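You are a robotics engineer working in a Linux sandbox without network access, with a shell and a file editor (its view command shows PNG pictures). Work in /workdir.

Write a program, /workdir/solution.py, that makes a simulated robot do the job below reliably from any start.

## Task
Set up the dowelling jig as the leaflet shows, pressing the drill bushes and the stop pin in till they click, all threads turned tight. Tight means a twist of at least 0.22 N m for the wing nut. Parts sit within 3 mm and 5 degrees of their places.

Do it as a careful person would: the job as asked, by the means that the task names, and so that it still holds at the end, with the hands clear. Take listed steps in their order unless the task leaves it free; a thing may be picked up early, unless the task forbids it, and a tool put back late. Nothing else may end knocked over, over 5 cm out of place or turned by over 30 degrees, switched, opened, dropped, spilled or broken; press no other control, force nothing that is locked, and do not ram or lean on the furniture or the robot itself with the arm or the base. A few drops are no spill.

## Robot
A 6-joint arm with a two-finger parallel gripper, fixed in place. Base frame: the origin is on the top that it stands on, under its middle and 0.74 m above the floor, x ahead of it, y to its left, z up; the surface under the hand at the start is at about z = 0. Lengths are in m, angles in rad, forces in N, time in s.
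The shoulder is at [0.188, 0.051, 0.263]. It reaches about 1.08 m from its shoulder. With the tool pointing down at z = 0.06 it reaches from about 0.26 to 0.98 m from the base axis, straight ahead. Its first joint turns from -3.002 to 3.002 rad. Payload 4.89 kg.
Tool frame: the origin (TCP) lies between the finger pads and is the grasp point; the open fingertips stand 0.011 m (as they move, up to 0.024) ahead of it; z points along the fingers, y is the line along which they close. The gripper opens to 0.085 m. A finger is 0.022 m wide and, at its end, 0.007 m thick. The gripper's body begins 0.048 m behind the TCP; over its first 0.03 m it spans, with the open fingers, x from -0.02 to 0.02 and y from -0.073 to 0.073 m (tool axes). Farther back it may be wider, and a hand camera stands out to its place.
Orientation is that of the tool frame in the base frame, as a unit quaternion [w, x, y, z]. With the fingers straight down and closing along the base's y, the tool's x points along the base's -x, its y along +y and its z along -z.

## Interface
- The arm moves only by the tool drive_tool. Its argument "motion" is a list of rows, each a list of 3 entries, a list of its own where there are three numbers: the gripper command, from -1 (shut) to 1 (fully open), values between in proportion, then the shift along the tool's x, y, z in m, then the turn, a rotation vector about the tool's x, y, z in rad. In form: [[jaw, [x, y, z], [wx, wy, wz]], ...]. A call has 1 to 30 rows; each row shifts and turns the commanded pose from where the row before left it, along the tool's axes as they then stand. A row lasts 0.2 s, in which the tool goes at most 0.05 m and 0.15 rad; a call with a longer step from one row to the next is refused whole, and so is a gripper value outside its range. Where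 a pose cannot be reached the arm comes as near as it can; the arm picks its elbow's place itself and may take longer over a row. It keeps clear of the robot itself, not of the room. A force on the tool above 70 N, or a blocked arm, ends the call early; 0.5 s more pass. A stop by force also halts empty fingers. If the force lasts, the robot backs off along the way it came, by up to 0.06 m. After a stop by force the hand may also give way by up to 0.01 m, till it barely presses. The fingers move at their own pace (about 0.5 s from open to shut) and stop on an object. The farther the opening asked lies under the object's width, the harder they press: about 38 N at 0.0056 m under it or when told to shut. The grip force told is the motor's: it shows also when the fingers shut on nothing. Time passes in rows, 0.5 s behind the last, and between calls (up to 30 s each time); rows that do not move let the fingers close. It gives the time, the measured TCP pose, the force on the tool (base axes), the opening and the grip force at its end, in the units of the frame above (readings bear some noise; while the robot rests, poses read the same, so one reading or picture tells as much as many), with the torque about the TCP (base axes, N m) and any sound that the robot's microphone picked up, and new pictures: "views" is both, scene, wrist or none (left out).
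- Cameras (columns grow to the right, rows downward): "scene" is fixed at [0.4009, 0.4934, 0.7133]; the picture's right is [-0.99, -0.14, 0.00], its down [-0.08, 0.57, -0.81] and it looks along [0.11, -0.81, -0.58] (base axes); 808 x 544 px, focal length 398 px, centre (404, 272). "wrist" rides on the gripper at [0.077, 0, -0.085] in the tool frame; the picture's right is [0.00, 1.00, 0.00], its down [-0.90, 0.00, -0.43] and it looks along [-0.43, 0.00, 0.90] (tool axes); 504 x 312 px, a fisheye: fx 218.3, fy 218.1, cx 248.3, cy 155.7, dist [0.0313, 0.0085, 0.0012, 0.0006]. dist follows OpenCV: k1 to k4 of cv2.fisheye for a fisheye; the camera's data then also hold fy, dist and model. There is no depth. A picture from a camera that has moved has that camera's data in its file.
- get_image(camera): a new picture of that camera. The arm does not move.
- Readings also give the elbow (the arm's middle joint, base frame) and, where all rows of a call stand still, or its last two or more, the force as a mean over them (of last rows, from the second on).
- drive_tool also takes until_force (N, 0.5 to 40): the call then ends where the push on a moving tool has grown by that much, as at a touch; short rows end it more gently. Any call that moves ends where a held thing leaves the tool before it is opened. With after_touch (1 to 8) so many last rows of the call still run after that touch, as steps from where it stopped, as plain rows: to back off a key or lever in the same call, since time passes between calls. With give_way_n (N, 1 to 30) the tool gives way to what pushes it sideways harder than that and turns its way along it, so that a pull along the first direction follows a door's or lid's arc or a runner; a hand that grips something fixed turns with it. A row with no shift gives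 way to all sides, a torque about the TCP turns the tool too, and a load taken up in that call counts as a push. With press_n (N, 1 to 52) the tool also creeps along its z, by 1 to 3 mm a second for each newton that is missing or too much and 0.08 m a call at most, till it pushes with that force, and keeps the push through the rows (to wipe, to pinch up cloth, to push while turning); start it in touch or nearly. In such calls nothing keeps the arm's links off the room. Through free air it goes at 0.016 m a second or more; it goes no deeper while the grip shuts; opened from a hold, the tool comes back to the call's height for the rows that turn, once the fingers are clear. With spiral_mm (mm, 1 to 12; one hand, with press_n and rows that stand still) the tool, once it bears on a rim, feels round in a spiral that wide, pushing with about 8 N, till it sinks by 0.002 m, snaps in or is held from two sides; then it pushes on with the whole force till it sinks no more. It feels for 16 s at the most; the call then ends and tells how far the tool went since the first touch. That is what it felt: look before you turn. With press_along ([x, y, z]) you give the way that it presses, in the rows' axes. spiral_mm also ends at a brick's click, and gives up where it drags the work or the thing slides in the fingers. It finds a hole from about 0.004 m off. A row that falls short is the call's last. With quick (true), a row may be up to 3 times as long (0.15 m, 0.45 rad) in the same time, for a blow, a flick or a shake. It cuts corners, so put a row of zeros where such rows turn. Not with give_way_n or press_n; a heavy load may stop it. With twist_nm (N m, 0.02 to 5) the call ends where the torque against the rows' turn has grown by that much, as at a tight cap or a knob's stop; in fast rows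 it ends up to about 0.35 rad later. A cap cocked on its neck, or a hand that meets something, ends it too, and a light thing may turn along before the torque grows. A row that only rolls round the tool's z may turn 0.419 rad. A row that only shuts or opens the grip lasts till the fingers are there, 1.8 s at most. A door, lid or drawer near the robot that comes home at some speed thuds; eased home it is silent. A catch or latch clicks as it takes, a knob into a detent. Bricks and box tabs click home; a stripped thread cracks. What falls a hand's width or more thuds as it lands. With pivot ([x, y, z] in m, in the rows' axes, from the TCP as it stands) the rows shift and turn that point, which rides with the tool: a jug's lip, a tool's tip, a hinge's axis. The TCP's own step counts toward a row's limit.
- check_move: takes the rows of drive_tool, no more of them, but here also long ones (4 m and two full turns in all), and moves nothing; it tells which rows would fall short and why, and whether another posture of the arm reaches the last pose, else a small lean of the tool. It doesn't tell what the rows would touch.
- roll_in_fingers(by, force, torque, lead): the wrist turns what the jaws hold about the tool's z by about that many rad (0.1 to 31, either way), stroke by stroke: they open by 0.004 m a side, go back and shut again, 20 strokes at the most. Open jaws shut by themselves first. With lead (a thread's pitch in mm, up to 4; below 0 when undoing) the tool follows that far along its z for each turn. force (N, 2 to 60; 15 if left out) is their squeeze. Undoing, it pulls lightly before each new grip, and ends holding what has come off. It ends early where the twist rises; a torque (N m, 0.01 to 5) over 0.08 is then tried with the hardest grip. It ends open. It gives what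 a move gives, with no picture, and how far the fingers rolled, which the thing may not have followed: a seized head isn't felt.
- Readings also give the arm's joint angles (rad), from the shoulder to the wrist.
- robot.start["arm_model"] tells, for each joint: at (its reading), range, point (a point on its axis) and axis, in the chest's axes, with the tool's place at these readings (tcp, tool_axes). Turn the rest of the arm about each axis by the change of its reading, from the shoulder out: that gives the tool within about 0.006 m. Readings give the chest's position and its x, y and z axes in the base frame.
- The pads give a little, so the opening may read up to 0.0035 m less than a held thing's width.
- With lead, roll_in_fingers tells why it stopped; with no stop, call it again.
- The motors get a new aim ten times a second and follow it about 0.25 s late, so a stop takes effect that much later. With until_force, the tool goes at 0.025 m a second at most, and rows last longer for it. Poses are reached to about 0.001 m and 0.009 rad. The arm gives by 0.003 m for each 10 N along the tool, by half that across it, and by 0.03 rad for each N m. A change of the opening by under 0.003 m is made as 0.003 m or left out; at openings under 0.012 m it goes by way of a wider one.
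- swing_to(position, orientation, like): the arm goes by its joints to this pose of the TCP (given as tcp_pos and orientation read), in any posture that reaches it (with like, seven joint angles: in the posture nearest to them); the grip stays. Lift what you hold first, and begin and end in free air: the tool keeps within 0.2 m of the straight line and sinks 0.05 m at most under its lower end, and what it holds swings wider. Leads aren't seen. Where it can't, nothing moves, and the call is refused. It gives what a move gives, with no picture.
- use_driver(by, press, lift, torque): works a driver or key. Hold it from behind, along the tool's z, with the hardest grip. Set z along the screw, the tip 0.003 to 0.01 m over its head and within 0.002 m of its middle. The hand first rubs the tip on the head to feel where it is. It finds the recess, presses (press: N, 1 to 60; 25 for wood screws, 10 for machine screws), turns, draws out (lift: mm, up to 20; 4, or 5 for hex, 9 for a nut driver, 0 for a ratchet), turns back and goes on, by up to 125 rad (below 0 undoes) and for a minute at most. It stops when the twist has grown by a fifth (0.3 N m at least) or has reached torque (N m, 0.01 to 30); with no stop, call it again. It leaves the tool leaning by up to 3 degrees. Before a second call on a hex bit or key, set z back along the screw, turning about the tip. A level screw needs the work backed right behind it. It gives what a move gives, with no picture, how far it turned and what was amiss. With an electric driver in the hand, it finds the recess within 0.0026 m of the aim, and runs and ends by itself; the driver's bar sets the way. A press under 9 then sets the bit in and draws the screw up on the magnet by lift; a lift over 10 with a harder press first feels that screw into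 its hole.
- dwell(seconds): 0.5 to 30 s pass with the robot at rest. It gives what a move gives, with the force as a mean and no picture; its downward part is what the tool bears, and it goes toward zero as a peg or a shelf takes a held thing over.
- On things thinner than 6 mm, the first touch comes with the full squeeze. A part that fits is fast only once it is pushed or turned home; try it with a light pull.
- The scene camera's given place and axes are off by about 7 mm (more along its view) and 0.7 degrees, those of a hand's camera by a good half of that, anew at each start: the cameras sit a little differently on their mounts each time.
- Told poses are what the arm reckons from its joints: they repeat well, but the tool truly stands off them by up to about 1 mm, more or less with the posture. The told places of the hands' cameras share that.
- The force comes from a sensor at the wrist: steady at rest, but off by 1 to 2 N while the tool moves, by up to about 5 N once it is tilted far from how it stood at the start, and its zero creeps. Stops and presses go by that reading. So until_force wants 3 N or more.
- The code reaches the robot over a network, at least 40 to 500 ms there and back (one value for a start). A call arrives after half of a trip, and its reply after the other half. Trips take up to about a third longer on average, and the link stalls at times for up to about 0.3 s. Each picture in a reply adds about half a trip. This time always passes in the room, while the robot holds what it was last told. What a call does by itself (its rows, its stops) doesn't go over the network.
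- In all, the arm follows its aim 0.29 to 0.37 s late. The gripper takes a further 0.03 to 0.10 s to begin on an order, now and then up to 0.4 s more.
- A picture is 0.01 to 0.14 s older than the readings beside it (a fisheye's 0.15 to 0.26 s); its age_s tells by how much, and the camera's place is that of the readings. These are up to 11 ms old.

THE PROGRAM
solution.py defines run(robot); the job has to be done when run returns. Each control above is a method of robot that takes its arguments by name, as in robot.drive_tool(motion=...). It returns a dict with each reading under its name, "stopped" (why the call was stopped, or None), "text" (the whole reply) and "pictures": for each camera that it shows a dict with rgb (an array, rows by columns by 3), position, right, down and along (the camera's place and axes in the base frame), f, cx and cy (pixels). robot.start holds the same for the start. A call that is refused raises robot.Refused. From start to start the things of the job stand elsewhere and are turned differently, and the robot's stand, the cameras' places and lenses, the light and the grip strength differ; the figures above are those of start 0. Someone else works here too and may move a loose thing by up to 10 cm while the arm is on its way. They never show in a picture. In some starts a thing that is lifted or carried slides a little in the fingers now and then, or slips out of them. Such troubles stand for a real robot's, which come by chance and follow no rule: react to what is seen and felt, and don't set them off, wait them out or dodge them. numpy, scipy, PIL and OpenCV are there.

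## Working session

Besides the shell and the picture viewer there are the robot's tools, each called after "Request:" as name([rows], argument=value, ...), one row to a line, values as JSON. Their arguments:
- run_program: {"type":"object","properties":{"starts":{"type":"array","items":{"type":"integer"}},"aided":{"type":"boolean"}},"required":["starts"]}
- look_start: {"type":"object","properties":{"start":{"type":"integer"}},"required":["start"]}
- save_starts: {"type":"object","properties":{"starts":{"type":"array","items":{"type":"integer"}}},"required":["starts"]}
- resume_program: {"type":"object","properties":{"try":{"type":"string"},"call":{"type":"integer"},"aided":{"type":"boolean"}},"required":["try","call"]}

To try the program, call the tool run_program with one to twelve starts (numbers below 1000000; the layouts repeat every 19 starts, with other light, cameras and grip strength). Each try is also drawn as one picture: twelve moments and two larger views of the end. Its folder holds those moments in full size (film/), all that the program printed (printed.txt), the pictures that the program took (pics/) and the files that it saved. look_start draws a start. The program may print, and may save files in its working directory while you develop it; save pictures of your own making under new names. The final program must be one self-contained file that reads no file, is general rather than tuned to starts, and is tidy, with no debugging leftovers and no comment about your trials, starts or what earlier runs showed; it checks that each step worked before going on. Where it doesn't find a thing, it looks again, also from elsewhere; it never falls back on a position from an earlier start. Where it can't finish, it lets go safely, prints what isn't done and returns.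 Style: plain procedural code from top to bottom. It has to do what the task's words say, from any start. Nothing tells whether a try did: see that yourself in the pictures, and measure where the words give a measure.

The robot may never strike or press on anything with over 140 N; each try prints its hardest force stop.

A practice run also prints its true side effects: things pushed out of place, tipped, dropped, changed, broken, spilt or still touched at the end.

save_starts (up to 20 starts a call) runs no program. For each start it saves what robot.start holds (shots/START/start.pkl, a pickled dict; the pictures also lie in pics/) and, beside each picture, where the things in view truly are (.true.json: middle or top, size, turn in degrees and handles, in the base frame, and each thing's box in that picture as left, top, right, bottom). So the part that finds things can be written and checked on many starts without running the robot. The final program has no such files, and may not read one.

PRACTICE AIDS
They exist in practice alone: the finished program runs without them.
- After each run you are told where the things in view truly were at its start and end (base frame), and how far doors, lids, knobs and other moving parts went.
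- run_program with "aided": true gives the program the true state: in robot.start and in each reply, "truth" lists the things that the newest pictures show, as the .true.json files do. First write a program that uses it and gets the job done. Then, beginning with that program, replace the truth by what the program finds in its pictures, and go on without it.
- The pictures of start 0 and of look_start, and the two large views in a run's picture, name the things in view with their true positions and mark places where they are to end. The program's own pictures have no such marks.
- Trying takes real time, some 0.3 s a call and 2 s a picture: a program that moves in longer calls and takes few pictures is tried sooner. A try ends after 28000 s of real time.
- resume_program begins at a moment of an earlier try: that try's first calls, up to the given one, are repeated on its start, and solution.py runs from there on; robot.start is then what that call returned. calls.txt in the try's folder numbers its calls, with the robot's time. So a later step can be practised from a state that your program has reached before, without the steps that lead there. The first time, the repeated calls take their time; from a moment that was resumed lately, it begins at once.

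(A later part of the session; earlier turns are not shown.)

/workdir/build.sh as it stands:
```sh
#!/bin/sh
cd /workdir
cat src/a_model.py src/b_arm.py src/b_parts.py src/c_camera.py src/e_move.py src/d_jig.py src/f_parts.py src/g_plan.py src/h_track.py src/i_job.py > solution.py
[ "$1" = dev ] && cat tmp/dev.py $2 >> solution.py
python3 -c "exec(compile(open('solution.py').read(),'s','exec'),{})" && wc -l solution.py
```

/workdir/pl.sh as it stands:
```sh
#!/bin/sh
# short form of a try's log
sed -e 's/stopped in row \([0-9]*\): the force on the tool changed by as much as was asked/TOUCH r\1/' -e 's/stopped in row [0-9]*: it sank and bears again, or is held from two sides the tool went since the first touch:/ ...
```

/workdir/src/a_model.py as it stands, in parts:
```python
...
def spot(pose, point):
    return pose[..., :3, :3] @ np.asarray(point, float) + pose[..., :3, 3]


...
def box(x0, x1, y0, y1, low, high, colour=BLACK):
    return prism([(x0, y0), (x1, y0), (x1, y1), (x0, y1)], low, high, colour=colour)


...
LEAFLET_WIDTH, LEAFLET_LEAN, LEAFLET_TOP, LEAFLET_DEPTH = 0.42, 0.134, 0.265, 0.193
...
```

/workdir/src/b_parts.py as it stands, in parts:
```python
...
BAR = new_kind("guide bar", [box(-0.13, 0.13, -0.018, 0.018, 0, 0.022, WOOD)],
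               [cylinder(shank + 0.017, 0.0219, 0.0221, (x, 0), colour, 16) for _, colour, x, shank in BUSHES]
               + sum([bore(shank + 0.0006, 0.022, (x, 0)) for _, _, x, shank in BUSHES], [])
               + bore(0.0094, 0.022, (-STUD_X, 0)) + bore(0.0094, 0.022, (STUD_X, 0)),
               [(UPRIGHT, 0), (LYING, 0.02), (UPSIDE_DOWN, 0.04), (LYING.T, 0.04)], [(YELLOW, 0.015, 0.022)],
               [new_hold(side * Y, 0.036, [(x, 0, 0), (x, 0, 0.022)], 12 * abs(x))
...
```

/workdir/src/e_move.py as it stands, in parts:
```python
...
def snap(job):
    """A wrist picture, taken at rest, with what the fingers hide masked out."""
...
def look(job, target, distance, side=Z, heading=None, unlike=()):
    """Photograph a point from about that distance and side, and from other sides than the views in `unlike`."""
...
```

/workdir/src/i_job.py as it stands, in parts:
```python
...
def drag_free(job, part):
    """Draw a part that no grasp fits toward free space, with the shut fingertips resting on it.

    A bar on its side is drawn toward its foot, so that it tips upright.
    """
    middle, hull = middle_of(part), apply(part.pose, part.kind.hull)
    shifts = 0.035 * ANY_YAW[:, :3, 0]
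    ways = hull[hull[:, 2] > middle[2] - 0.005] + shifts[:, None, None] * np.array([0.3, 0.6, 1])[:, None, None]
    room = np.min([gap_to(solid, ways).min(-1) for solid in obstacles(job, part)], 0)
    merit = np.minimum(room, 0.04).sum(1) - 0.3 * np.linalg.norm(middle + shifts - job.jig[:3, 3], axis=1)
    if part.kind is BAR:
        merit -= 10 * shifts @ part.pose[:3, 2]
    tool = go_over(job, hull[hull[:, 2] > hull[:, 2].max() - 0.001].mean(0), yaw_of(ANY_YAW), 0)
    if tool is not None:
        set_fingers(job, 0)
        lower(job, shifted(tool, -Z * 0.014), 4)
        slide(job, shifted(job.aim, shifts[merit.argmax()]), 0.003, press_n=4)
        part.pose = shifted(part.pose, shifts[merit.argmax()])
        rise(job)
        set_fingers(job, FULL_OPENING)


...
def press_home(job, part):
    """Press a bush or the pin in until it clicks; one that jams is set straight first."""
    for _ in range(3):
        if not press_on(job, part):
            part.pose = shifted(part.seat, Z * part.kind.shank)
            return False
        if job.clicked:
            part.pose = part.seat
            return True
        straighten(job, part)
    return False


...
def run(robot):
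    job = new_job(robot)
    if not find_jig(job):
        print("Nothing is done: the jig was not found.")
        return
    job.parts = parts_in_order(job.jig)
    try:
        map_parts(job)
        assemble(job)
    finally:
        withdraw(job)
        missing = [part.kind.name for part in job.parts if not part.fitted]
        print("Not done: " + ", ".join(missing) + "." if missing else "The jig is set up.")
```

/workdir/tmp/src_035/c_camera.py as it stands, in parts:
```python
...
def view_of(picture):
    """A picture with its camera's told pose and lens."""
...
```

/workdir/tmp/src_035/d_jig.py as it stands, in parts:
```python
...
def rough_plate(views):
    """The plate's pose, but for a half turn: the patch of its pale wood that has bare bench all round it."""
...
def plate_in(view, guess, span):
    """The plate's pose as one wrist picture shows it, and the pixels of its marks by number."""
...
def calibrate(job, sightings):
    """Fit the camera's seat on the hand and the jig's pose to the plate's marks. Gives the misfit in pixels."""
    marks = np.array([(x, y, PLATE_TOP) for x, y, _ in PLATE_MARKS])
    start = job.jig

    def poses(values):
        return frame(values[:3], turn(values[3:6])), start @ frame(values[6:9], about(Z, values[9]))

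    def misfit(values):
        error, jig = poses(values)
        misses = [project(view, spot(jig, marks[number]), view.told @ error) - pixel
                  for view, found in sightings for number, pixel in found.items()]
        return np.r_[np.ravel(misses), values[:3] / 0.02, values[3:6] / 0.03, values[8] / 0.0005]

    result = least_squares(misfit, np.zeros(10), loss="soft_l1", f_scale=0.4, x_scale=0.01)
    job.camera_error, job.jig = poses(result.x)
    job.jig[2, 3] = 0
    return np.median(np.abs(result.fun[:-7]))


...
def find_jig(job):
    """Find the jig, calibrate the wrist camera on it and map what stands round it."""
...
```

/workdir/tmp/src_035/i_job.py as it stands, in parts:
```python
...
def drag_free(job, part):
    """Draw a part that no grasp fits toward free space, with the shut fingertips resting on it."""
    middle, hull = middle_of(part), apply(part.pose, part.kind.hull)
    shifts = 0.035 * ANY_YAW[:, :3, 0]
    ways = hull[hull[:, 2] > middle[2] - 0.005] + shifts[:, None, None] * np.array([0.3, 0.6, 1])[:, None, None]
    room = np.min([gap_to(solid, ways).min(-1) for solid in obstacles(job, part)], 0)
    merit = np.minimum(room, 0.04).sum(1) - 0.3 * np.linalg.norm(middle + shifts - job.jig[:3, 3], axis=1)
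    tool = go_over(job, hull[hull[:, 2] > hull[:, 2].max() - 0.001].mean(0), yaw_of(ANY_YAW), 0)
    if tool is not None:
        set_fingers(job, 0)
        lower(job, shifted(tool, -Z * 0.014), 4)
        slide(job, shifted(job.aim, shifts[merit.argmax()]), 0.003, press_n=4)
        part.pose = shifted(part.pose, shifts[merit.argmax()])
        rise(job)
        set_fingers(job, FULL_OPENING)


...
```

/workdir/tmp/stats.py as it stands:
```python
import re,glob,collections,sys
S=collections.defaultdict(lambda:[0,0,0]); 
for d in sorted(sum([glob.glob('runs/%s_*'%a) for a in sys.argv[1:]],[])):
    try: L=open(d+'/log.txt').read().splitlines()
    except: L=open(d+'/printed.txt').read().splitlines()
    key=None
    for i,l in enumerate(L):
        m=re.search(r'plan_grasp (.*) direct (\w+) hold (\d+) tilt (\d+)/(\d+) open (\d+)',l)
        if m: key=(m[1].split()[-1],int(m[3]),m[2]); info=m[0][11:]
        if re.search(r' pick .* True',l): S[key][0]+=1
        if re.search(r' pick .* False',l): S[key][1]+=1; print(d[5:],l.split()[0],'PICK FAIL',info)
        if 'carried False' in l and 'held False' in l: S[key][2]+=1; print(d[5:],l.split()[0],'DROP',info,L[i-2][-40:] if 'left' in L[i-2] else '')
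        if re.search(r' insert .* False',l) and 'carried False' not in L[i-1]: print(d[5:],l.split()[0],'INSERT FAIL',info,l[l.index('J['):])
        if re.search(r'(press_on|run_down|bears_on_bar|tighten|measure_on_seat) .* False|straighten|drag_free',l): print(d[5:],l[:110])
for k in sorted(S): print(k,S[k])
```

Request:
resume_program(try="036_start2296", call=178, aided=true)

```text
start 2296: the program ran to its end; ended at 2189 s after 1145 calls; force stops 0; side effects: none; picture: runs/040_start2296/film.png
truly, at the start (base frame, m): jig riser middle [0.686, -0.264, 0.012], turned -54.0 degrees; jig riser middle [0.981, -0.057, 0.012], turned 129.0 degrees; guide bar middle [0.757, 0.079, 0.011], turned -174.0 degrees; red drill bush middle [0.367, 0.054, 0.012], turned -116.0 degrees; yellow drill bush middle [0.383, -0.303, 0.013], turned -37.0 degrees; blue drill bush middle [0.44, 0.042, 0.016], turned -61.0 degrees; stop pin middle [0.414, -0.147, 0.009], turned -77.0 degrees; wing nut middle [1.036, -0.21, 0.009], turned -72.0 degrees; wing nut middle [0.827, -0.068, 0.009], turned 54.0 degrees; jig leaflet middle [0.686, -0.419, 0.133], turned 177.0 degrees; layout dye tin middle [0.778, -0.498, 0.568], turned -178.0 degrees
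truly, at the end (base frame, m): jig riser middle [0.711, -0.152, 0.03], turned -48.0 degrees; jig riser middle [0.489, -0.152, 0.03], turned 136.0 degrees; guide bar middle [0.674, 0.145, 0.018], turned -178.0 degrees; red drill bush middle [0.367, 0.054, 0.012], turned -116.0 degrees; yellow drill bush middle [0.383, -0.303, 0.013], turned -37.0 degrees; blue drill bush middle [0.44, 0.042, 0.016], turned -61.0 degrees; stop pin middle [0.414, -0.147, 0.009], turned -77.0 degrees
False
real 1806 s
```

```bash
cd /workdir && ./pl.sh 040_start2296 | grep -v -e CHK -e "travel failed" | head -70
```

```text
 184   278s   inspect guide bar 0.00 n0 no pose
 199   295s   candidates guide bar 0  
 239   352s   candidates guide bar 1  
 254   409s   inspect guide bar 0.29 n3 J[ -76.8 -130.4   17.1] tilt 91 | err [-0.   0.5 -0.9] tt 90 dyaw 0.1
 329   498s   candidates guide bar 0  
 329   498s  plan_grasp guide bar None  
 334   533s   . {uf: 4} z 59.8 F [-0.3, 0.1, -0.1] Tz -0.01 w 0.0 q 0.05 TOUCH r23
 335   538s   . {pn: 4} z 60.2 F [0.9, -2.8, 4.3] Tz -0.04 w 0.0 q 0.10 
 337   544s  drag_free guide bar None J[ -67.6 -164.2   17.1] tilt 91 | err [-1.1  4.3 -0.9] tt 90 dyaw 0.1 
 352   571s   inspect guide bar 0.27 n3 J[ -69.2 -159.8   18. ] tilt 90 | err [ 0.5 -0.1  0. ] tt 90 dyaw -0.1
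 367   590s   candidates guide bar 0  
 407   640s   candidates guide bar 1  
 422   683s   inspect guide bar 0.28 n3 J[ -68.  -162.1   18.2] tilt 96 | err [-0.7  2.3  0.2] tt 90 dyaw -0.1
 497   770s   candidates guide bar 1  
 512   817s   inspect guide bar 0.29 n3 J[ -70.2 -157.4   17.8] tilt 83 | err [ 1.5 -2.5 -0.2] tt 90 dyaw -0.3
 512   817s  plan_grasp guide bar None  
 517   838s   . {uf: 4} z 59.9 F [0.0, 0.1, 1.3] Tz 0.01 w 0.0 q 0.08 TOUCH r24
 518   844s   . {pn: 4} z 59.9 F [-0.3, -2.3, 4.2] Tz 0.0 w 0.0 q 0.14 
 520   850s  drag_free guide bar None J[ -70.1 -192.4   17.8] tilt 83 | err [ 0.5  3.5 -0.2] tt 90 dyaw -0.3 
 535   876s   inspect guide bar 0.32 n3 J[ -69.6 -188.4   17.9] tilt 87 | err [-0.1 -0.5 -0.1] tt 90 dyaw -0.2
 550   900s   candidates guide bar 0  
 590   955s   candidates guide bar 1  
 605  1006s   inspect guide bar 0.28 n3 J[ -67.9 -192.    17.9] tilt 96 | err [-1.7  3.1 -0.1] tt 90 dyaw -0.1
 680  1096s   candidates guide bar 1  
 695  1146s   inspect guide bar 0.29 n3 J[ -70.1 -187.5   17.6] tilt 84 | err [ 0.5 -1.4 -0.4] tt 90 dyaw -0.3
 695  1146s  plan_grasp guide bar None  
 700  1162s   . {uf: 4} z 59.9 F [0.0, 0.3, 0.9] Tz 0.01 w 0.0 q 0.12 TOUCH r24
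 701  1167s   . {pn: 4} z 59.9 F [0.1, -2.8, 4.5] Tz -0.01 w 0.0 q 0.18 
 703  1174s  drag_free guide bar None J[ -69.5 -223.4   17.9] tilt 87 | err [-1.1  1.5 -0.1] tt 90 dyaw -1.2 
 718  1202s   inspect guide bar 0.40 n3 J[ -70.2 -221.9   17.2] tilt 88 | err [-0.3  0.  -0.8] tt 90 dyaw -0.1
 718  1202s  plan_grasp guide bar None  
 723  1220s   . {uf: 4} z 59.9 F [-0.1, 0.1, 1.3] Tz 0.0 w 0.0 q -0.08 TOUCH r23
 724  1226s   . {pn: 4} z 58.3 F [-0.2, 0.1, 0.4] Tz 0.0 w 0.0 q -0.03 
 726  1232s  drag_free guide bar None J[ -61.1 -255.7   17.2] tilt 88 | err [-8.4 28.8 -0.8] tt 90 dyaw 0.9 
 731  1236s   inspect guide bar 0.00 n0 no pose
 746  1252s   candidates guide bar 0  
 807  1305s   candidates guide bar 1  
 817  1348s   inspect guide bar 0.40 n2 J[ -69.7 -226.6   18. ] tilt 90 | err [ 0.2 -0.2  0. ] tt 90 dyaw -0.4
 817  1348s  plan_grasp guide bar None  
 822  1360s   . {uf: 4} z 59.9 F [0.2, 0.0, 0.8] Tz 0.0 w 0.0 q -0.06 TOUCH r24
 823  1365s   . {pn: 4} z 52.1 F [-0.3, -0.1, 0.3] Tz -0.01 w 0.0 q -0.00 
 825  1372s  drag_free guide bar None J[ -69.6 -261.6   18. ] tilt 90 | err [-0.8 34.8  0. ] tt 90 dyaw -0.4 
 830  1379s   inspect guide bar 0.00 n0 no pose
 845  1393s   candidates guide bar 0  
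 906  1460s   candidates guide bar 1  
 916  1503s   inspect guide bar 0.42 n2 J[ -69.9 -227.4   18. ] tilt 90 | err [-0.6  0.5  0. ] tt 90 dyaw -0.1
 916  1503s  plan_grasp guide bar None  
 921  1513s   . {uf: 4} z 59.9 F [-0.3, 0.2, 1.1] Tz -0.01 w 0.0 q -0.06 TOUCH r23
 922  1518s   . {pn: 4} z 52.1 F [0.0, 0.2, 0.0] Tz 0.0 w 0.0 q -0.00 
 924  1525s  drag_free guide bar None J[ -60.7 -261.2   18. ] tilt 90 | err [-9.7 34.3  0. ] tt 90 dyaw -0.1 
 929  1532s   inspect guide bar 0.00 n0 no pose
 944  1546s   candidates guide bar 0  
1005  1606s   candidates guide bar 1  
1015  1650s   inspect guide bar 0.40 n2 J[ -69.7 -226.9   18. ] tilt 90 | err [-0.8  0.   0. ] tt 90 dyaw -0.1
1015  1650s  plan_grasp guide bar None  
1020  1662s   . {uf: 4} z 60.0 F [0.2, 0.1, 1.2] Tz -0.01 w 0.0 q -0.06 TOUCH r24
1021  1667s   . {pn: 4} z 54.0 F [-0.3, -0.3, 0.4] Tz 0.0 w 0.0 q -0.00 
1023  1673s  drag_free guide bar None J[ -60.6 -260.6   18. ] tilt 90 | err [-9.9 34.8  0. ] tt 90 dyaw -0.1 
1028  1680s   inspect guide bar 0.00 n0 no pose
1043  1695s   candidates guide bar 0  
1104  1756s   candidates guide bar 1  
1114  1799s   inspect guide bar 0.40 n2 J[ -70.1 -225.8   18. ] tilt 90 | err [-0.5 -0.   0. ] tt 90 dyaw -0.2
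1114  1799s  plan_grasp guide bar None  
1119  1811s   . {uf: 4} z 59.8 F [-0.5, 0.0, 0.9] Tz 0.02 w 0.0 q -0.06 TOUCH r23
1120  1816s   . {pn: 4} z 52.0 F [-0.5, 0.4, -0.1] Tz 0.0 w 0.0 q -0.01 
1122  1823s  drag_free guide bar None J[ -70.  -260.8   18. ] tilt 90 | err [-1.5 33.   0. ] tt 90 dyaw -0.2 
1132  1837s   inspect guide bar 0.00 n0 no pose
1147  1856s   candidates guide bar 0  
1187  1907s   candidates guide bar 2  
1202  1964s   inspect guide bar 0.28 n3 J[ -69.7 -230.3   17.9] tilt 96 | err [-1.8  2.4 -0.1] tt 90 dyaw -0.2
```

```bash
cd /workdir && python3 - <<'E'
p='src/i_job.py'; s=open(p).read()
s=s.replace('''    """Draw a part that no grasp fits toward free space, with the shut fingertips resting on it.

    A bar on its side is drawn toward its foot, so that it tips upright.
    """''','''    """Draw a part that no grasp fits toward free space, with the shut fingertips resting on it."""''')
s=s.replace('''    if part.kind is BAR:
        merit -= 10 * shifts @ part.pose[:3, 2]
''','')
s=s.replace('''    if not find_jig(job):
''','''    if not any(find_jig(job) for _ in range(3)):
''')
open(p,'w').write(s)
p='src/d_jig.py'; s=open(p).read()
old=s[s.index('    for _ in range(3):\n        scene'):s.index('    job.jig = pose\n')]
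new='''    job.camera_error, job.fixed = np.eye(4), [box(-2, 2, -2, 2, 0, LEAFLET_TOP)]
    scene = view_of(job.robot.get_image(camera="scene")["pictures"]["scene"])
    job.jig = rough_plate([scene, snap(job)])
    view = look(job, spot(job.jig, Z * 0.27), 0.14)
    contrast, pose, marks = plate_in(view, job.jig, 6) if view else (0, None, {})
    if not contrast or len(marks) < 3:
        return False
'''
s=s.replace(old,new); open(p,'w').write(s)
E
rm -rf runs/040_start2296/pics runs/036_start2296/pics runs/038_start2296/pics; ./build.sh dev; rm -rf tmp/src_041; cp -r src tmp/src_041; sed -n '/^def find_jig/,$p' src/d_jig.py
```

```text
1751 solution.py
def find_jig(job):
    """Find the jig, calibrate the wrist camera on it and map what stands round it."""
    job.camera_error, job.fixed = np.eye(4), [box(-2, 2, -2, 2, 0, LEAFLET_TOP)]
    scene = view_of(job.robot.get_image(camera="scene")["pictures"]["scene"])
    job.jig = rough_plate([scene, snap(job)])
    view = look(job, spot(job.jig, Z * 0.27), 0.14)
    contrast, pose, marks = plate_in(view, job.jig, 6) if view else (0, None, {})
    if not contrast or len(marks) < 3:
        return False
    job.jig = pose
    room = [box(-1.5, 1.5, 0.41, 1, 0, 1.5), box(-1.5, 1.5, 0.28, 1, 0.42, 0.72)]
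    job.fixed = [moved(solid, pose) for solid in room + [box(-0.6, 0.6, 0.1, 1, 0, LEAFLET_TOP),
                                                         box(-1, 1, -1, 1, 0, STUD_TOP)]] + [PLINTH]
    views, sightings = [view], [(view, marks)]
    for heading, side, distance in CALIBRATION_VIEWS:
        view = look(job, spot(pose, (0, -0.01, STUD_TOP + 0.001)), distance,
                    pose[:3, :3] @ side, yaw_of(pose) + heading)
        if view:
            views.append(view)
            contrast, seen, marks = plate_in(view, pose, 3)
            if contrast and angle_between(seen, pose) < 0.2:
                sightings.append((view, marks))
    if len(sightings) < 4 or calibrate(job, sightings) > 1.0:
        return False
    job.views = [corrected(job, view) for view in views]
    job.fixed = [moved(solid, job.jig) for solid in [PLATE, FENCE] + STUDS + room]
    job.fixed += [moved(BLOCK, find_block(job, views)), moved(LEAFLET, find_leaflet(job, views)), PLINTH]
    return True
```

Request:
run_program(starts=[5700,5702,5703,5704,5705,5707,5708,5709,5711,5715,5717,5718])

```text
start 5700: the program ran to its end; ended at 1349 s after 755 calls; force stops 0; side effects: none; picture: runs/041_start5700/film.png
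truly, at the start (base frame, m): jig riser middle [0.739, -0.314, 0.012], turned 135.0 degrees; jig riser middle [0.807, -0.18, 0.012], turned 9.0 degrees; guide bar middle [0.656, 0.046, 0.011], turned -57.0 degrees; red drill bush middle [0.497, -0.006, 0.012], turned 10.0 degrees; yellow drill bush middle [0.427, 0.005, 0.013], turned -18.0 degrees; blue drill bush middle [0.361, -0.118, 0.016], turned 166.0 degrees; stop pin middle [0.474, -0.283, 0.009], turned -37.0 degrees; wing nut middle [0.877, -0.036, 0.009], turned 55.0 degrees; wing nut middle [0.781, -0.12, 0.009], turned -139.0 degrees
truly, at the end (base frame, m): jig riser middle [0.439, -0.202, 0.03], turned 136.0 degrees; jig riser middle [0.66, -0.203, 0.03], turned 17.0 degrees; guide bar middle [0.55, -0.202, 0.053], turned -180.0 degrees; red drill bush middle [0.598, -0.202, 0.06], turned 128.0 degrees; yellow drill bush middle [0.55, -0.202, 0.06], turned 119.0 degrees; blue drill bush middle [0.502, -0.202, 0.06], turned 162.0 degrees; stop pin middle [0.61, -0.145, 0.023], turned 41.0 degrees; wing nut middle [0.44, -0.202, 0.075], turned -147.0 degrees; wing nut middle [0.66, -0.202, 0.075], turned -69.0 degrees; jig leaflet middle [0.476, -0.444, 0.133], turned -177.0 degrees
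The jig is set up.
real 1698 s

start 5702: the program ran to its end; ended at 1296 s after 699 calls; force stops 0; side effects: none; picture: runs/041_start5702/film.png
truly, at the start (base frame, m): jig riser middle [0.526, -0.132, 0.012], turned 171.0 degrees; jig riser middle [0.848, -0.272, 0.012], turned 69.0 degrees; guide bar middle [0.729, -0.159, 0.011], turned 114.0 degrees; red drill bush middle [0.171, -0.211, 0.012], turned 71.0 degrees; yellow drill bush middle [0.332, -0.353, 0.013], turned -103.0 degrees; blue drill bush middle [0.458, -0.376, 0.016], turned 59.0 degrees; stop pin middle [0.248, -0.33, 0.009], turned -80.0 degrees; wing nut middle [0.761, -0.319, 0.009], turned -156.0 degrees; wing nut middle [0.901, -0.216, 0.009], turned -38.0 degrees
truly, at the end (base frame, m): jig riser middle [0.661, -0.303, 0.03], turned 172.0 degrees; jig riser middle [0.44, -0.302, 0.03], turned 38.0 degrees; guide bar middle [0.55, -0.302, 0.053], turned 180.0 degrees; red drill bush middle [0.598, -0.302, 0.06], turned 164.0 degrees; yellow drill bush middle [0.55, -0.302, 0.06], turned 121.0 degrees; blue drill bush middle [0.502, -0.302, 0.06], turned 73.0 degrees; stop pin middle [0.61, -0.245, 0.023], turned 46.0 degrees; wing nut middle [0.44, -0.302, 0.075], turned -85.0 degrees; wing nut middle [0.66, -0.302, 0.075], turned -94.0 degrees; jig leaflet middle [0.444, -0.552, 0.133], turned 176.0 degrees
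The jig is set up.
real 1701 s

start 5703: the program ran to its end; ended at 1290 s after 676 calls; force stops 0; side effects: none; picture: runs/041_start5703/film.png
truly, at the start (base frame, m): jig riser middle [0.665, -0.533, 0.012], turned 26.0 degrees; jig riser middle [0.708, -0.484, 0.012], turned 11.0 degrees; guide bar middle [0.708, -0.161, 0.011], turned -64.0 degrees; red drill bush middle [0.302, -0.195, 0.012], turned 61.0 degrees; yellow drill bush middle [0.565, -0.026, 0.013], turned 174.0 degrees; blue drill bush middle [0.526, 0.02, 0.016], turned -32.0 degrees; stop pin middle [0.491, -0.418, 0.009], turned -176.0 degrees; wing nut middle [0.865, -0.557, 0.009], turned -93.0 degrees; wing nut middle [0.857, -0.339, 0.009], turned 98.0 degrees; jig leaflet middle [0.371, -0.55, 0.133], turned 128.0 degrees
truly, at the end (base frame, m): guide bar middle [0.53, -0.32, 0.053], turned 135.0 degrees; red drill bush middle [0.564, -0.354, 0.06], turned 105.0 degrees; yellow drill bush middle [0.53, -0.32, 0.06], turned 106.0 degrees; blue drill bush middle [0.496, -0.286, 0.06], turned -67.0 degrees; stop pin middle [0.612, -0.322, 0.023], turned -19.0 degrees; wing nut middle [0.451, -0.242, 0.075], turned -131.0 degrees; wing nut middle [0.607, -0.397, 0.075], turned -140.0 degrees; jig leaflet middle [0.371, -0.55, 0.133], turned 128.0 degrees
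The jig is set up.
real 1608 s

start 5704: the program ran to its end; ended at 1118 s after 653 calls; force stops 0; side effects: none; picture: runs/041_start5704/film.png
truly, at the start (base frame, m): jig riser middle [0.78, -0.33, 0.012], turned 32.0 degrees; jig riser middle [0.947, -0.365, 0.012], turned 61.0 degrees; guide bar middle [0.528, -0.169, 0.011], turned 0.0 degrees; red drill bush middle [0.362, -0.381, 0.012], turned 10.0 degrees; yellow drill bush middle [0.382, -0.025, 0.013], turned -160.0 degrees; blue drill bush middle [0.498, -0.042, 0.016], turned 159.0 degrees; stop pin middle [0.207, -0.255, 0.009], turned 76.0 degrees; wing nut middle [0.87, -0.157, 0.009], turned 48.0 degrees; wing nut middle [0.581, -0.054, 0.009], turned 142.0 degrees; jig leaflet middle [0.439, -0.548, 0.133], turned -174.0 degrees
truly, at the end (base frame, m): jig riser middle [0.66, -0.303, 0.03], turned 34.0 degrees; jig riser middle [0.439, -0.302, 0.03], turned -65.0 degrees; guide bar middle [0.549, -0.302, 0.053], turned 180.0 degrees; red drill bush middle [0.597, -0.302, 0.06], turned 149.0 degrees; yellow drill bush middle [0.549, -0.302, 0.06], turned 119.0 degrees; blue drill bush middle [0.501, -0.301, 0.06], turned 126.0 degrees; stop pin middle [0.61, -0.245, 0.023], turned 105.0 degrees; wing nut middle [0.44, -0.302, 0.075], turned -145.0 degrees; wing nut middle [0.66, -0.302, 0.075], turned 19.0 degrees; jig leaflet middle [0.439, -0.548, 0.133], turned -174.0 degrees
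The jig is set up.
real 1693 s

start 5705: the program ran to its end; ended at 1287 s after 707 calls; force stops 0; side effects: none; picture: runs/041_start5705/film.png
truly, at the start (base frame, m): jig riser middle [0.781, -0.44, 0.012], turned 4.0 degrees; jig riser middle [0.565, -0.025, 0.012], turned -138.0 degrees; guide bar middle [0.596, -0.148, 0.011], turned -4.0 degrees; red drill bush middle [0.503, -0.062, 0.012], turned -69.0 degrees; yellow drill bush middle [0.437, -0.388, 0.013], turned -118.0 degrees; blue drill bush middle [0.369, -0.204, 0.016], turned 76.0 degrees; stop pin middle [0.363, -0.321, 0.009], turned -97.0 degrees; wing nut middle [0.552, -0.392, 0.009], turned 34.0 degrees; wing nut middle [0.753, -0.049, 0.009], turned 73.0 degrees
truly, at the end (base frame, m): jig riser middle [0.439, -0.302, 0.03], turned -25.0 degrees; jig riser middle [0.66, -0.302, 0.03], turned -156.0 degrees; guide bar middle [0.549, -0.301, 0.053], turned 180.0 degrees; red drill bush middle [0.597, -0.301, 0.06], turned 105.0 degrees; yellow drill bush middle [0.549, -0.301, 0.06], turned 176.0 degrees; blue drill bush middle [0.501, -0.301, 0.06], turned 75.0 degrees; stop pin middle [0.61, -0.245, 0.023], turned 47.0 degrees; wing nut middle [0.66, -0.302, 0.075], turned 38.0 degrees; wing nut middle [0.44, -0.302, 0.075], turned 123.0 degrees; jig leaflet middle [0.605, -0.592, 0.133], turned -176.0 degrees
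The jig is set up.
real 1645 s

start 5707: the program ran to its end; ended at 1065 s after 608 calls; force stops 0; side effects: none; picture: runs/041_start5707/film.png
truly, at the start (base frame, m): jig riser middle [0.478, 0.055, 0.012], turned -63.0 degrees; jig riser middle [0.297, -0.084, 0.012], turned 52.0 degrees; guide bar middle [0.515, -0.185, 0.011], turned -176.0 degrees; red drill bush middle [0.719, -0.229, 0.012], turned -66.0 degrees; yellow drill bush middle [0.792, 0.046, 0.013], turned -149.0 degrees; blue drill bush middle [0.874, 0.042, 0.016], turned -55.0 degrees; stop pin middle [0.941, -0.194, 0.009], turned 27.0 degrees; wing nut middle [0.411, 0.055, 0.009], turned -147.0 degrees; wing nut middle [0.368, -0.308, 0.009], turned 113.0 degrees; jig leaflet middle [0.5, 0.229, 0.133], turned 7.0 degrees; layout dye tin middle [0.422, 0.298, 0.568], turned 2.0 degrees
truly, at the end (base frame, m): jig riser middle [0.49, -0.048, 0.03], turned -77.0 degrees; jig riser middle [0.711, -0.048, 0.03], turned 76.0 degrees; guide bar middle [0.6, -0.048, 0.053], turned 0.0 degrees; red drill bush middle [0.552, -0.048, 0.06], turned -86.0 degrees; yellow drill bush middle [0.6, -0.048, 0.06], turned 45.0 degrees; blue drill bush middle [0.648, -0.048, 0.06], turned -61.0 degrees; stop pin middle [0.54, -0.105, 0.023], turned -26.0 degrees; wing nut middle [0.49, -0.048, 0.075], turned 170.0 degrees; wing nut middle [0.71, -0.048, 0.075], turned 110.0 degrees; jig leaflet middle [0.5, 0.229, 0.133], turned 7.0 degrees
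The jig is set up.
real 1443 s

start 5708: the program ran to its end; ended at 1680 s after 952 calls; force stops 0; side effects: none; picture: runs/041_start5708/film.png
truly, at the start (base frame, m): jig riser middle [0.394, 0.073, 0.012], turned 168.0 degrees; jig riser middle [0.295, -0.212, 0.012], turned 77.0 degrees; guide bar middle [0.439, -0.368, 0.011], turned -81.0 degrees; red drill bush middle [0.683, -0.348, 0.012], turned 19.0 degrees; yellow drill bush middle [0.792, -0.397, 0.02], turned -178.0 degrees; blue drill bush middle [0.724, -0.556, 0.016], turned -55.0 degrees; stop pin middle [0.746, -0.487, 0.009], turned 45.0 degrees; wing nut middle [0.246, -0.117, 0.009], turned 53.0 degrees; wing nut middle [0.407, -0.009, 0.009], turned -77.0 degrees
truly, at the end (base frame, m): jig riser middle [0.68, -0.253, 0.03], turned -162.0 degrees; jig riser middle [0.525, -0.098, 0.03], turned 116.0 degrees; guide bar middle [0.602, -0.175, 0.053], turned -45.0 degrees; red drill bush middle [0.568, -0.141, 0.06], turned 86.0 degrees; yellow drill bush middle [0.602, -0.175, 0.06], turned -166.0 degrees; blue drill bush middle [0.636, -0.21, 0.06], turned -37.0 degrees; stop pin middle [0.52, -0.173, 0.023], turned 110.0 degrees; wing nut middle [0.68, -0.253, 0.075], turned 63.0 degrees; wing nut middle [0.525, -0.098, 0.075], turned -115.0 degrees; jig leaflet middle [0.738, 0.027, 0.133], turned -33.0 degrees
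The jig is set up.
real 1977 s

start 5709: the program ran to its end; ended at 1232 s after 690 calls; force stops 0; side effects: none; picture: runs/041_start5709/film.png
truly, at the start (base frame, m): jig riser middle [0.941, -0.01, 0.012], turned 134.0 degrees; jig riser middle [0.786, -0.289, 0.012], turned 94.0 degrees; guide bar middle [0.541, 0.033, 0.011], turned 168.0 degrees; red drill bush middle [0.203, -0.12, 0.012], turned -64.0 degrees; yellow drill bush middle [0.25, -0.3, 0.013], turned 91.0 degrees; blue drill bush middle [0.42, -0.25, 0.016], turned 158.0 degrees; stop pin middle [0.428, -0.087, 0.009], turned 60.0 degrees; wing nut middle [0.814, -0.085, 0.009], turned -123.0 degrees; wing nut middle [0.64, -0.283, 0.009], turned -47.0 degrees; jig leaflet middle [0.584, -0.478, 0.133], turned 173.0 degrees
truly, at the end (base frame, m): jig riser middle [0.711, -0.202, 0.03], turned 110.0 degrees; jig riser middle [0.49, -0.202, 0.03], turned 112.0 degrees; guide bar middle [0.6, -0.201, 0.053], turned 180.0 degrees; red drill bush middle [0.648, -0.202, 0.06], turned 77.0 degrees; yellow drill bush middle [0.6, -0.201, 0.06], turned 150.0 degrees; blue drill bush middle [0.552, -0.201, 0.06], turned 173.0 degrees; stop pin middle [0.66, -0.145, 0.023], turned 44.0 degrees; wing nut middle [0.49, -0.202, 0.075], turned -119.0 degrees; wing nut middle [0.71, -0.202, 0.075], turned -160.0 degrees; jig leaflet middle [0.584, -0.478, 0.133], turned 173.0 degrees
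The jig is set up.
real 1600 s

start 5711: the program ran to its end; ended at 1102 s after 652 calls; force stops 0; side effects: none; picture: runs/041_start5711/film.png
truly, at the start (base frame, m): jig riser middle [0.785, -0.136, 0.012], turned -34.0 degrees; jig riser middle [0.849, -0.242, 0.012], turned -24.0 degrees; guide bar middle [0.636, -0.035, 0.011], turned -118.0 degrees; red drill bush middle [0.434, -0.125, 0.012], turned -39.0 degrees; yellow drill bush middle [0.347, -0.133, 0.013], turned -155.0 degrees; blue drill bush middle [0.209, -0.251, 0.016], turned 21.0 degrees; stop pin middle [0.315, -0.367, 0.009], turned -62.0 degrees; wing nut middle [0.578, -0.386, 0.009], turned -82.0 degrees; wing nut middle [0.957, -0.354, 0.009], turned -118.0 degrees; jig leaflet middle [0.547, -0.556, 0.133], turned 174.0 degrees
truly, at the end (base frame, m): jig riser middle [0.71, -0.302, 0.03], turned -38.0 degrees; jig riser middle [0.49, -0.301, 0.03], turned -51.0 degrees; guide bar middle [0.6, -0.302, 0.053], turned 180.0 degrees; red drill bush middle [0.648, -0.302, 0.06], turned 91.0 degrees; yellow drill bush middle [0.6, -0.302, 0.06], turned 118.0 degrees; blue drill bush middle [0.552, -0.301, 0.06], turned 66.0 degrees; stop pin middle [0.66, -0.245, 0.023], turned 30.0 degrees; wing nut middle [0.71, -0.302, 0.075], turned -69.0 degrees; wing nut middle [0.49, -0.302, 0.075], turned -137.0 degrees; jig leaflet middle [0.547, -0.556, 0.133], turned 174.0 degrees
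The jig is set up.
real 1460 s

start 5715: the program ran to its end; ended at 1223 s after 630 calls; force stops 0; side effects: none; picture: runs/041_start5715/film.png
truly, at the start (base frame, m): jig riser middle [0.661, -0.386, 0.012], turned -169.0 degrees; jig riser middle [0.922, -0.093, 0.012], turned 39.0 degrees; guide bar middle [0.6, -0.077, 0.011], turned 34.0 degrees; red drill bush middle [0.361, -0.382, 0.012], turned 156.0 degrees; yellow drill bush middle [0.426, -0.243, 0.013], turned 82.0 degrees; blue drill bush middle [0.435, -0.106, 0.016], turned -2.0 degrees; stop pin middle [0.33, -0.134, 0.009], turned 55.0 degrees; wing nut middle [0.829, -0.271, 0.009], turned -179.0 degrees; wing nut middle [0.893, -0.212, 0.009], turned -78.0 degrees
truly, at the end (base frame, m): jig riser middle [0.49, -0.303, 0.03], turned -178.0 degrees; jig riser middle [0.711, -0.302, 0.03], turned 14.0 degrees; guide bar middle [0.601, -0.302, 0.053], turned 180.0 degrees; red drill bush middle [0.649, -0.302, 0.06], turned 150.0 degrees; yellow drill bush middle [0.601, -0.302, 0.06], turned 136.0 degrees; blue drill bush middle [0.553, -0.302, 0.06], turned -12.0 degrees; stop pin middle [0.66, -0.245, 0.023], turned 105.0 degrees; wing nut middle [0.71, -0.302, 0.075], turned 27.0 degrees; wing nut middle [0.49, -0.302, 0.075], turned -81.0 degrees; jig leaflet middle [0.629, -0.589, 0.133], turned -176.0 degrees
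The jig is set up.
real 1612 s

start 5717: the program ran to its end; ended at 1777 s after 962 calls; force stops 0; side effects: none; picture: runs/041_start5717/film.png
truly, at the start (base frame, m): jig riser middle [0.394, -0.754, 0.012], turned 169.0 degrees; jig riser middle [0.426, -0.812, 0.012], turned 90.0 degrees; guide bar middle [0.353, -0.503, 0.011], turned -44.0 degrees; red drill bush middle [-0.057, -0.407, 0.012], turned 59.0 degrees; yellow drill bush middle [0.342, -0.348, 0.013], turned 49.0 degrees; blue drill bush middle [0.095, -0.233, 0.016], turned -153.0 degrees; stop pin middle [0.127, -0.592, 0.009], turned 104.0 degrees; wing nut middle [0.352, -0.421, 0.009], turned -69.0 degrees; wing nut middle [0.488, -0.464, 0.009], turned 159.0 degrees
truly, at the end (base frame, m): jig riser middle [0.169, -0.524, 0.03], turned 77.0 degrees; guide bar middle [0.247, -0.602, 0.053], turned 135.0 degrees; red drill bush middle [0.404, -0.464, 0.016], turned -157.0 degrees; yellow drill bush middle [0.34, -0.346, 0.013], turned 139.0 degrees; blue drill bush middle [0.095, -0.233, 0.016], turned -153.0 degrees; stop pin middle [0.127, -0.592, 0.009], turned 104.0 degrees; wing nut middle [0.324, -0.68, 0.075], turned 90.0 degrees; wing nut middle [0.169, -0.525, 0.075], turned -116.0 degrees
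Not done: red bush, yellow bush, blue bush, stop pin.
real 2330 s

start 5718: the program ran to its end; ended at 1335 s after 824 calls; force stops 0; side effects: none; picture: runs/041_start5718/film.png
truly, at the start (base frame, m): jig riser middle [0.656, -0.112, 0.012], turned -81.0 degrees; jig riser middle [0.783, -0.124, 0.012], turned -12.0 degrees; guide bar middle [0.545, 0.026, 0.011], turned 93.0 degrees; red drill bush middle [0.476, -0.067, 0.012], turned -93.0 degrees; yellow drill bush middle [0.4, -0.363, 0.013], turned -57.0 degrees; blue drill bush middle [0.34, -0.422, 0.016], turned -91.0 degrees; stop pin middle [0.404, -0.064, 0.009], turned 33.0 degrees; wing nut middle [0.798, -0.291, 0.009], turned -92.0 degrees; wing nut middle [0.661, -0.332, 0.009], turned 160.0 degrees; jig leaflet middle [0.599, -0.52, 0.133], turned 173.0 degrees
truly, at the end (base frame, m): jig riser middle [0.44, -0.252, 0.03], turned -44.0 degrees; guide bar middle [0.55, -0.252, 0.053], turned 180.0 degrees; red drill bush middle [0.598, -0.252, 0.06], turned 119.0 degrees; yellow drill bush middle [0.55, -0.252, 0.06], turned -15.0 degrees; blue drill bush middle [0.502, -0.252, 0.06], turned 165.0 degrees; stop pin middle [0.61, -0.195, 0.023], turned 15.0 degrees; wing nut middle [0.66, -0.252, 0.075], turned -55.0 degrees; wing nut middle [0.44, -0.252, 0.075], turned 142.0 degrees; jig leaflet middle [0.599, -0.52, 0.133], turned 173.0 degrees
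The jig is set up.
real 1672 s
```

```bash
cd /workdir; ./pl.sh 041_start5717 | grep -v -e CHK | sed -n '/fit red bush/,$p' | head -90; python3 tmp/stats.py 041
```

```text
 672  1320s  > fit red bush
 682  1333s    inspect red bush 0.55 n2 J[352.9 100.3  12. ] tilt 90
 682  1333s   plan_grasp red bush direct False hold 4 tilt 45/90 open 12  
 693  1354s   pick red bush True J[353.3 100.1  71.4] tilt 90 sc 0.53
 699  1370s    carried True held True
 704  1379s   set_down red bush None J[   0.2 -230.1   11.5] tilt 90 
 714  1390s    inspect red bush 0.52 n2 J[  -0.2 -229.7   12. ] tilt 90
 714  1390s   plan_grasp red bush direct True hold 0 tilt 45/45 open 12  
 725  1408s    . {} z 87.8 F [1.0, -1.4, -0.5] Tz 0.06 w 0.0 q 0.26 stopped in row 3: the held thing left the tool
 725  1409s   pick red bush False J[   0.7 -230.1   72. ] tilt 90 sc 0.51
 738  1422s    inspect red bush 0.00 n0 no pose
 753  1437s    candidates red bush 2  
 768  1464s    inspect red bush 0.00 n0 no pose
 783  1488s    inspect red bush 0.41 n3 J[ -21.6 -207.8   16. ] tilt 180
 783  1488s   plan_grasp red bush direct False hold 1 tilt 62/118 open 12  
 796  1512s   pick red bush False J[ -21.6 -207.7   16. ] tilt 180 sc 0.43
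 806  1522s    inspect red bush 0.39 n2 J[ -19.5 -206.3   16. ] tilt 180
 806  1522s   plan_grasp red bush direct False hold 7 tilt 62/118 open 12  
 819  1546s   pick red bush False J[ -19.5 -206.2   16. ] tilt 180 sc 0.46
 829  1557s    inspect red bush 0.47 n2 J[ -15.4 -203.3   16. ] tilt 180
 829  1557s   plan_grasp red bush direct False hold 1 tilt 62/118 open 12  
 842  1581s   pick red bush False J[ -15.5 -203.4   16. ] tilt 180 sc 0.52
 852  1593s    inspect red bush 0.46 n2 J[ -15.4 -199.5   16. ] tilt 180
 852  1593s   plan_grasp red bush direct False hold 1 tilt 62/118 open 12  
 865  1615s   pick red bush False J[ -15.4 -199.4   16. ] tilt 180 sc 0.46
 875  1626s    inspect red bush 0.39 n2 J[  -9.1 -203.5   16. ] tilt 180
 875  1626s   plan_grasp red bush direct False hold 1 tilt 62/118 open 12  
 888  1650s   pick red bush False J[  -9.1 -203.8   16. ] tilt 180 sc 0.47
 898  1662s    inspect red bush 0.51 n2 J[  -8.6 -199.5   16. ] tilt 180
 898  1662s   plan_grasp red bush direct False hold 1 tilt 62/118 open 12  
 911  1688s   pick red bush False J[  -8.7 -199.5   16. ] tilt 180 sc 0.53
 921  1699s    inspect red bush 0.44 n2 J[  -8.  -197.3   16. ] tilt 180
 921  1699s   plan_grasp red bush direct False hold 1 tilt 62/118 open 12  
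 935  1731s   pick red bush False J[  -7.8 -197.2   16. ] tilt 180 sc 0.49
 945  1742s    inspect red bush 0.50 n2 J[ -12.1 -188.4   16. ] tilt 180
 945  1742s   plan_grasp red bush direct False hold 1 tilt 62/118 open 8  
 958  1773s   pick red bush False J[ -12.2 -188.4   16. ] tilt 180 sc 0.53
 958  1773s  fit red bush False J[ -12.2 -188.4   16. ] tilt 180 
041_start5700 138 PICK FAIL riser direct True hold 0 tilt 0/0 open 12
041_start5700 677 PICK FAIL stop pin direct False hold 2 tilt 0/90 open 12
041_start5704 131 PICK FAIL riser direct True hold 0 tilt 15/15 open 12
041_start5705 171 PICK FAIL guide bar direct True hold 0 tilt 0/0 open 12
041_start5705 511 PICK FAIL yellow bush direct False hold 6 tilt 15/90 open 12
041_start5708 135 PICK FAIL riser direct True hold 0 tilt 0/0 open 12
041_start5708 415 DROP wing nut direct True hold 0 tilt 45/45 open 12 d in row 7: the held thing left the tool
041_start5708 644 DROP red bush direct True hold 0 tilt 30/60 open 12 d in row 4: the held thing left the tool
041_start5708 824 DROP stop pin direct True hold 0 tilt 30/60 open 12  in row 27: the held thing left the tool
041_start5717 109 INSERT FAIL riser direct True hold 0 tilt 0/0 open 12 J[-110.2   23.9   48.4] tilt 0 
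041_start5717 208 PICK FAIL wing nut direct True hold 0 tilt 38/53 open 12
041_start5717 256 DROP wing nut direct False hold 4 tilt 17/73 open 12 d in row 5: the held thing left the tool
041_start5717  307   536s   drag_free wing nut None J[ 45.2 -11.   59.6] tilt 93 
041_start5717 368 DROP wing nut direct False hold 0 tilt 26/97 open 12  in row 20: the held thing left the tool
041_start5717  419   785s   drag_free wing nut None J[  52.2 -195.9    7.5] tilt 123 
041_start5717 725 PICK FAIL red bush direct True hold 0 tilt 45/45 open 12
041_start5717 796 PICK FAIL red bush direct False hold 1 tilt 62/118 open 12
041_start5717 819 PICK FAIL red bush direct False hold 7 tilt 62/118 open 12
041_start5717 842 PICK FAIL red bush direct False hold 1 tilt 62/118 open 12
041_start5717 865 PICK FAIL red bush direct False hold 1 tilt 62/118 open 12
041_start5717 888 PICK FAIL red bush direct False hold 1 tilt 62/118 open 12
041_start5717 911 PICK FAIL red bush direct False hold 1 tilt 62/118 open 12
041_start5717 935 PICK FAIL red bush direct False hold 1 tilt 62/118 open 12
041_start5717 958 PICK FAIL red bush direct False hold 1 tilt 62/118 open 8
('bar', 0, 'True') [10, 1, 0]
('bar', 1, 'True') [2, 0, 0]
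('bush', 0, 'False') [5, 0, 0]
('bush', 0, 'True') [34, 1, 1]
('bush', 1, 'False') [0, 7, 0]
('bush', 3, 'False') [1, 0, 0]
('bush', 4, 'False') [4, 0, 0]
('bush', 6, 'False') [0, 1, 0]
('bush', 7, 'False') [0, 1, 0]
('nut', 0, 'False') [7, 0, 1]
('nut', 0, 'True') [25, 1, 1]
('nut', 4, 'False') [6, 0, 1]
('nut', 6, 'False') [1, 0, 0]
('pin', 0, 'False') [4, 0, 0]
('pin', 0, 'True') [12, 0, 1]
('pin', 2, 'False') [0, 1, 0]
('pin', 4, 'False') [1, 0, 0]
('pin', 5, 'False') [1, 0, 0]
('pin', 6, 'False') [1, 0, 0]
('riser', 0, 'True') [24, 3, 0]
```

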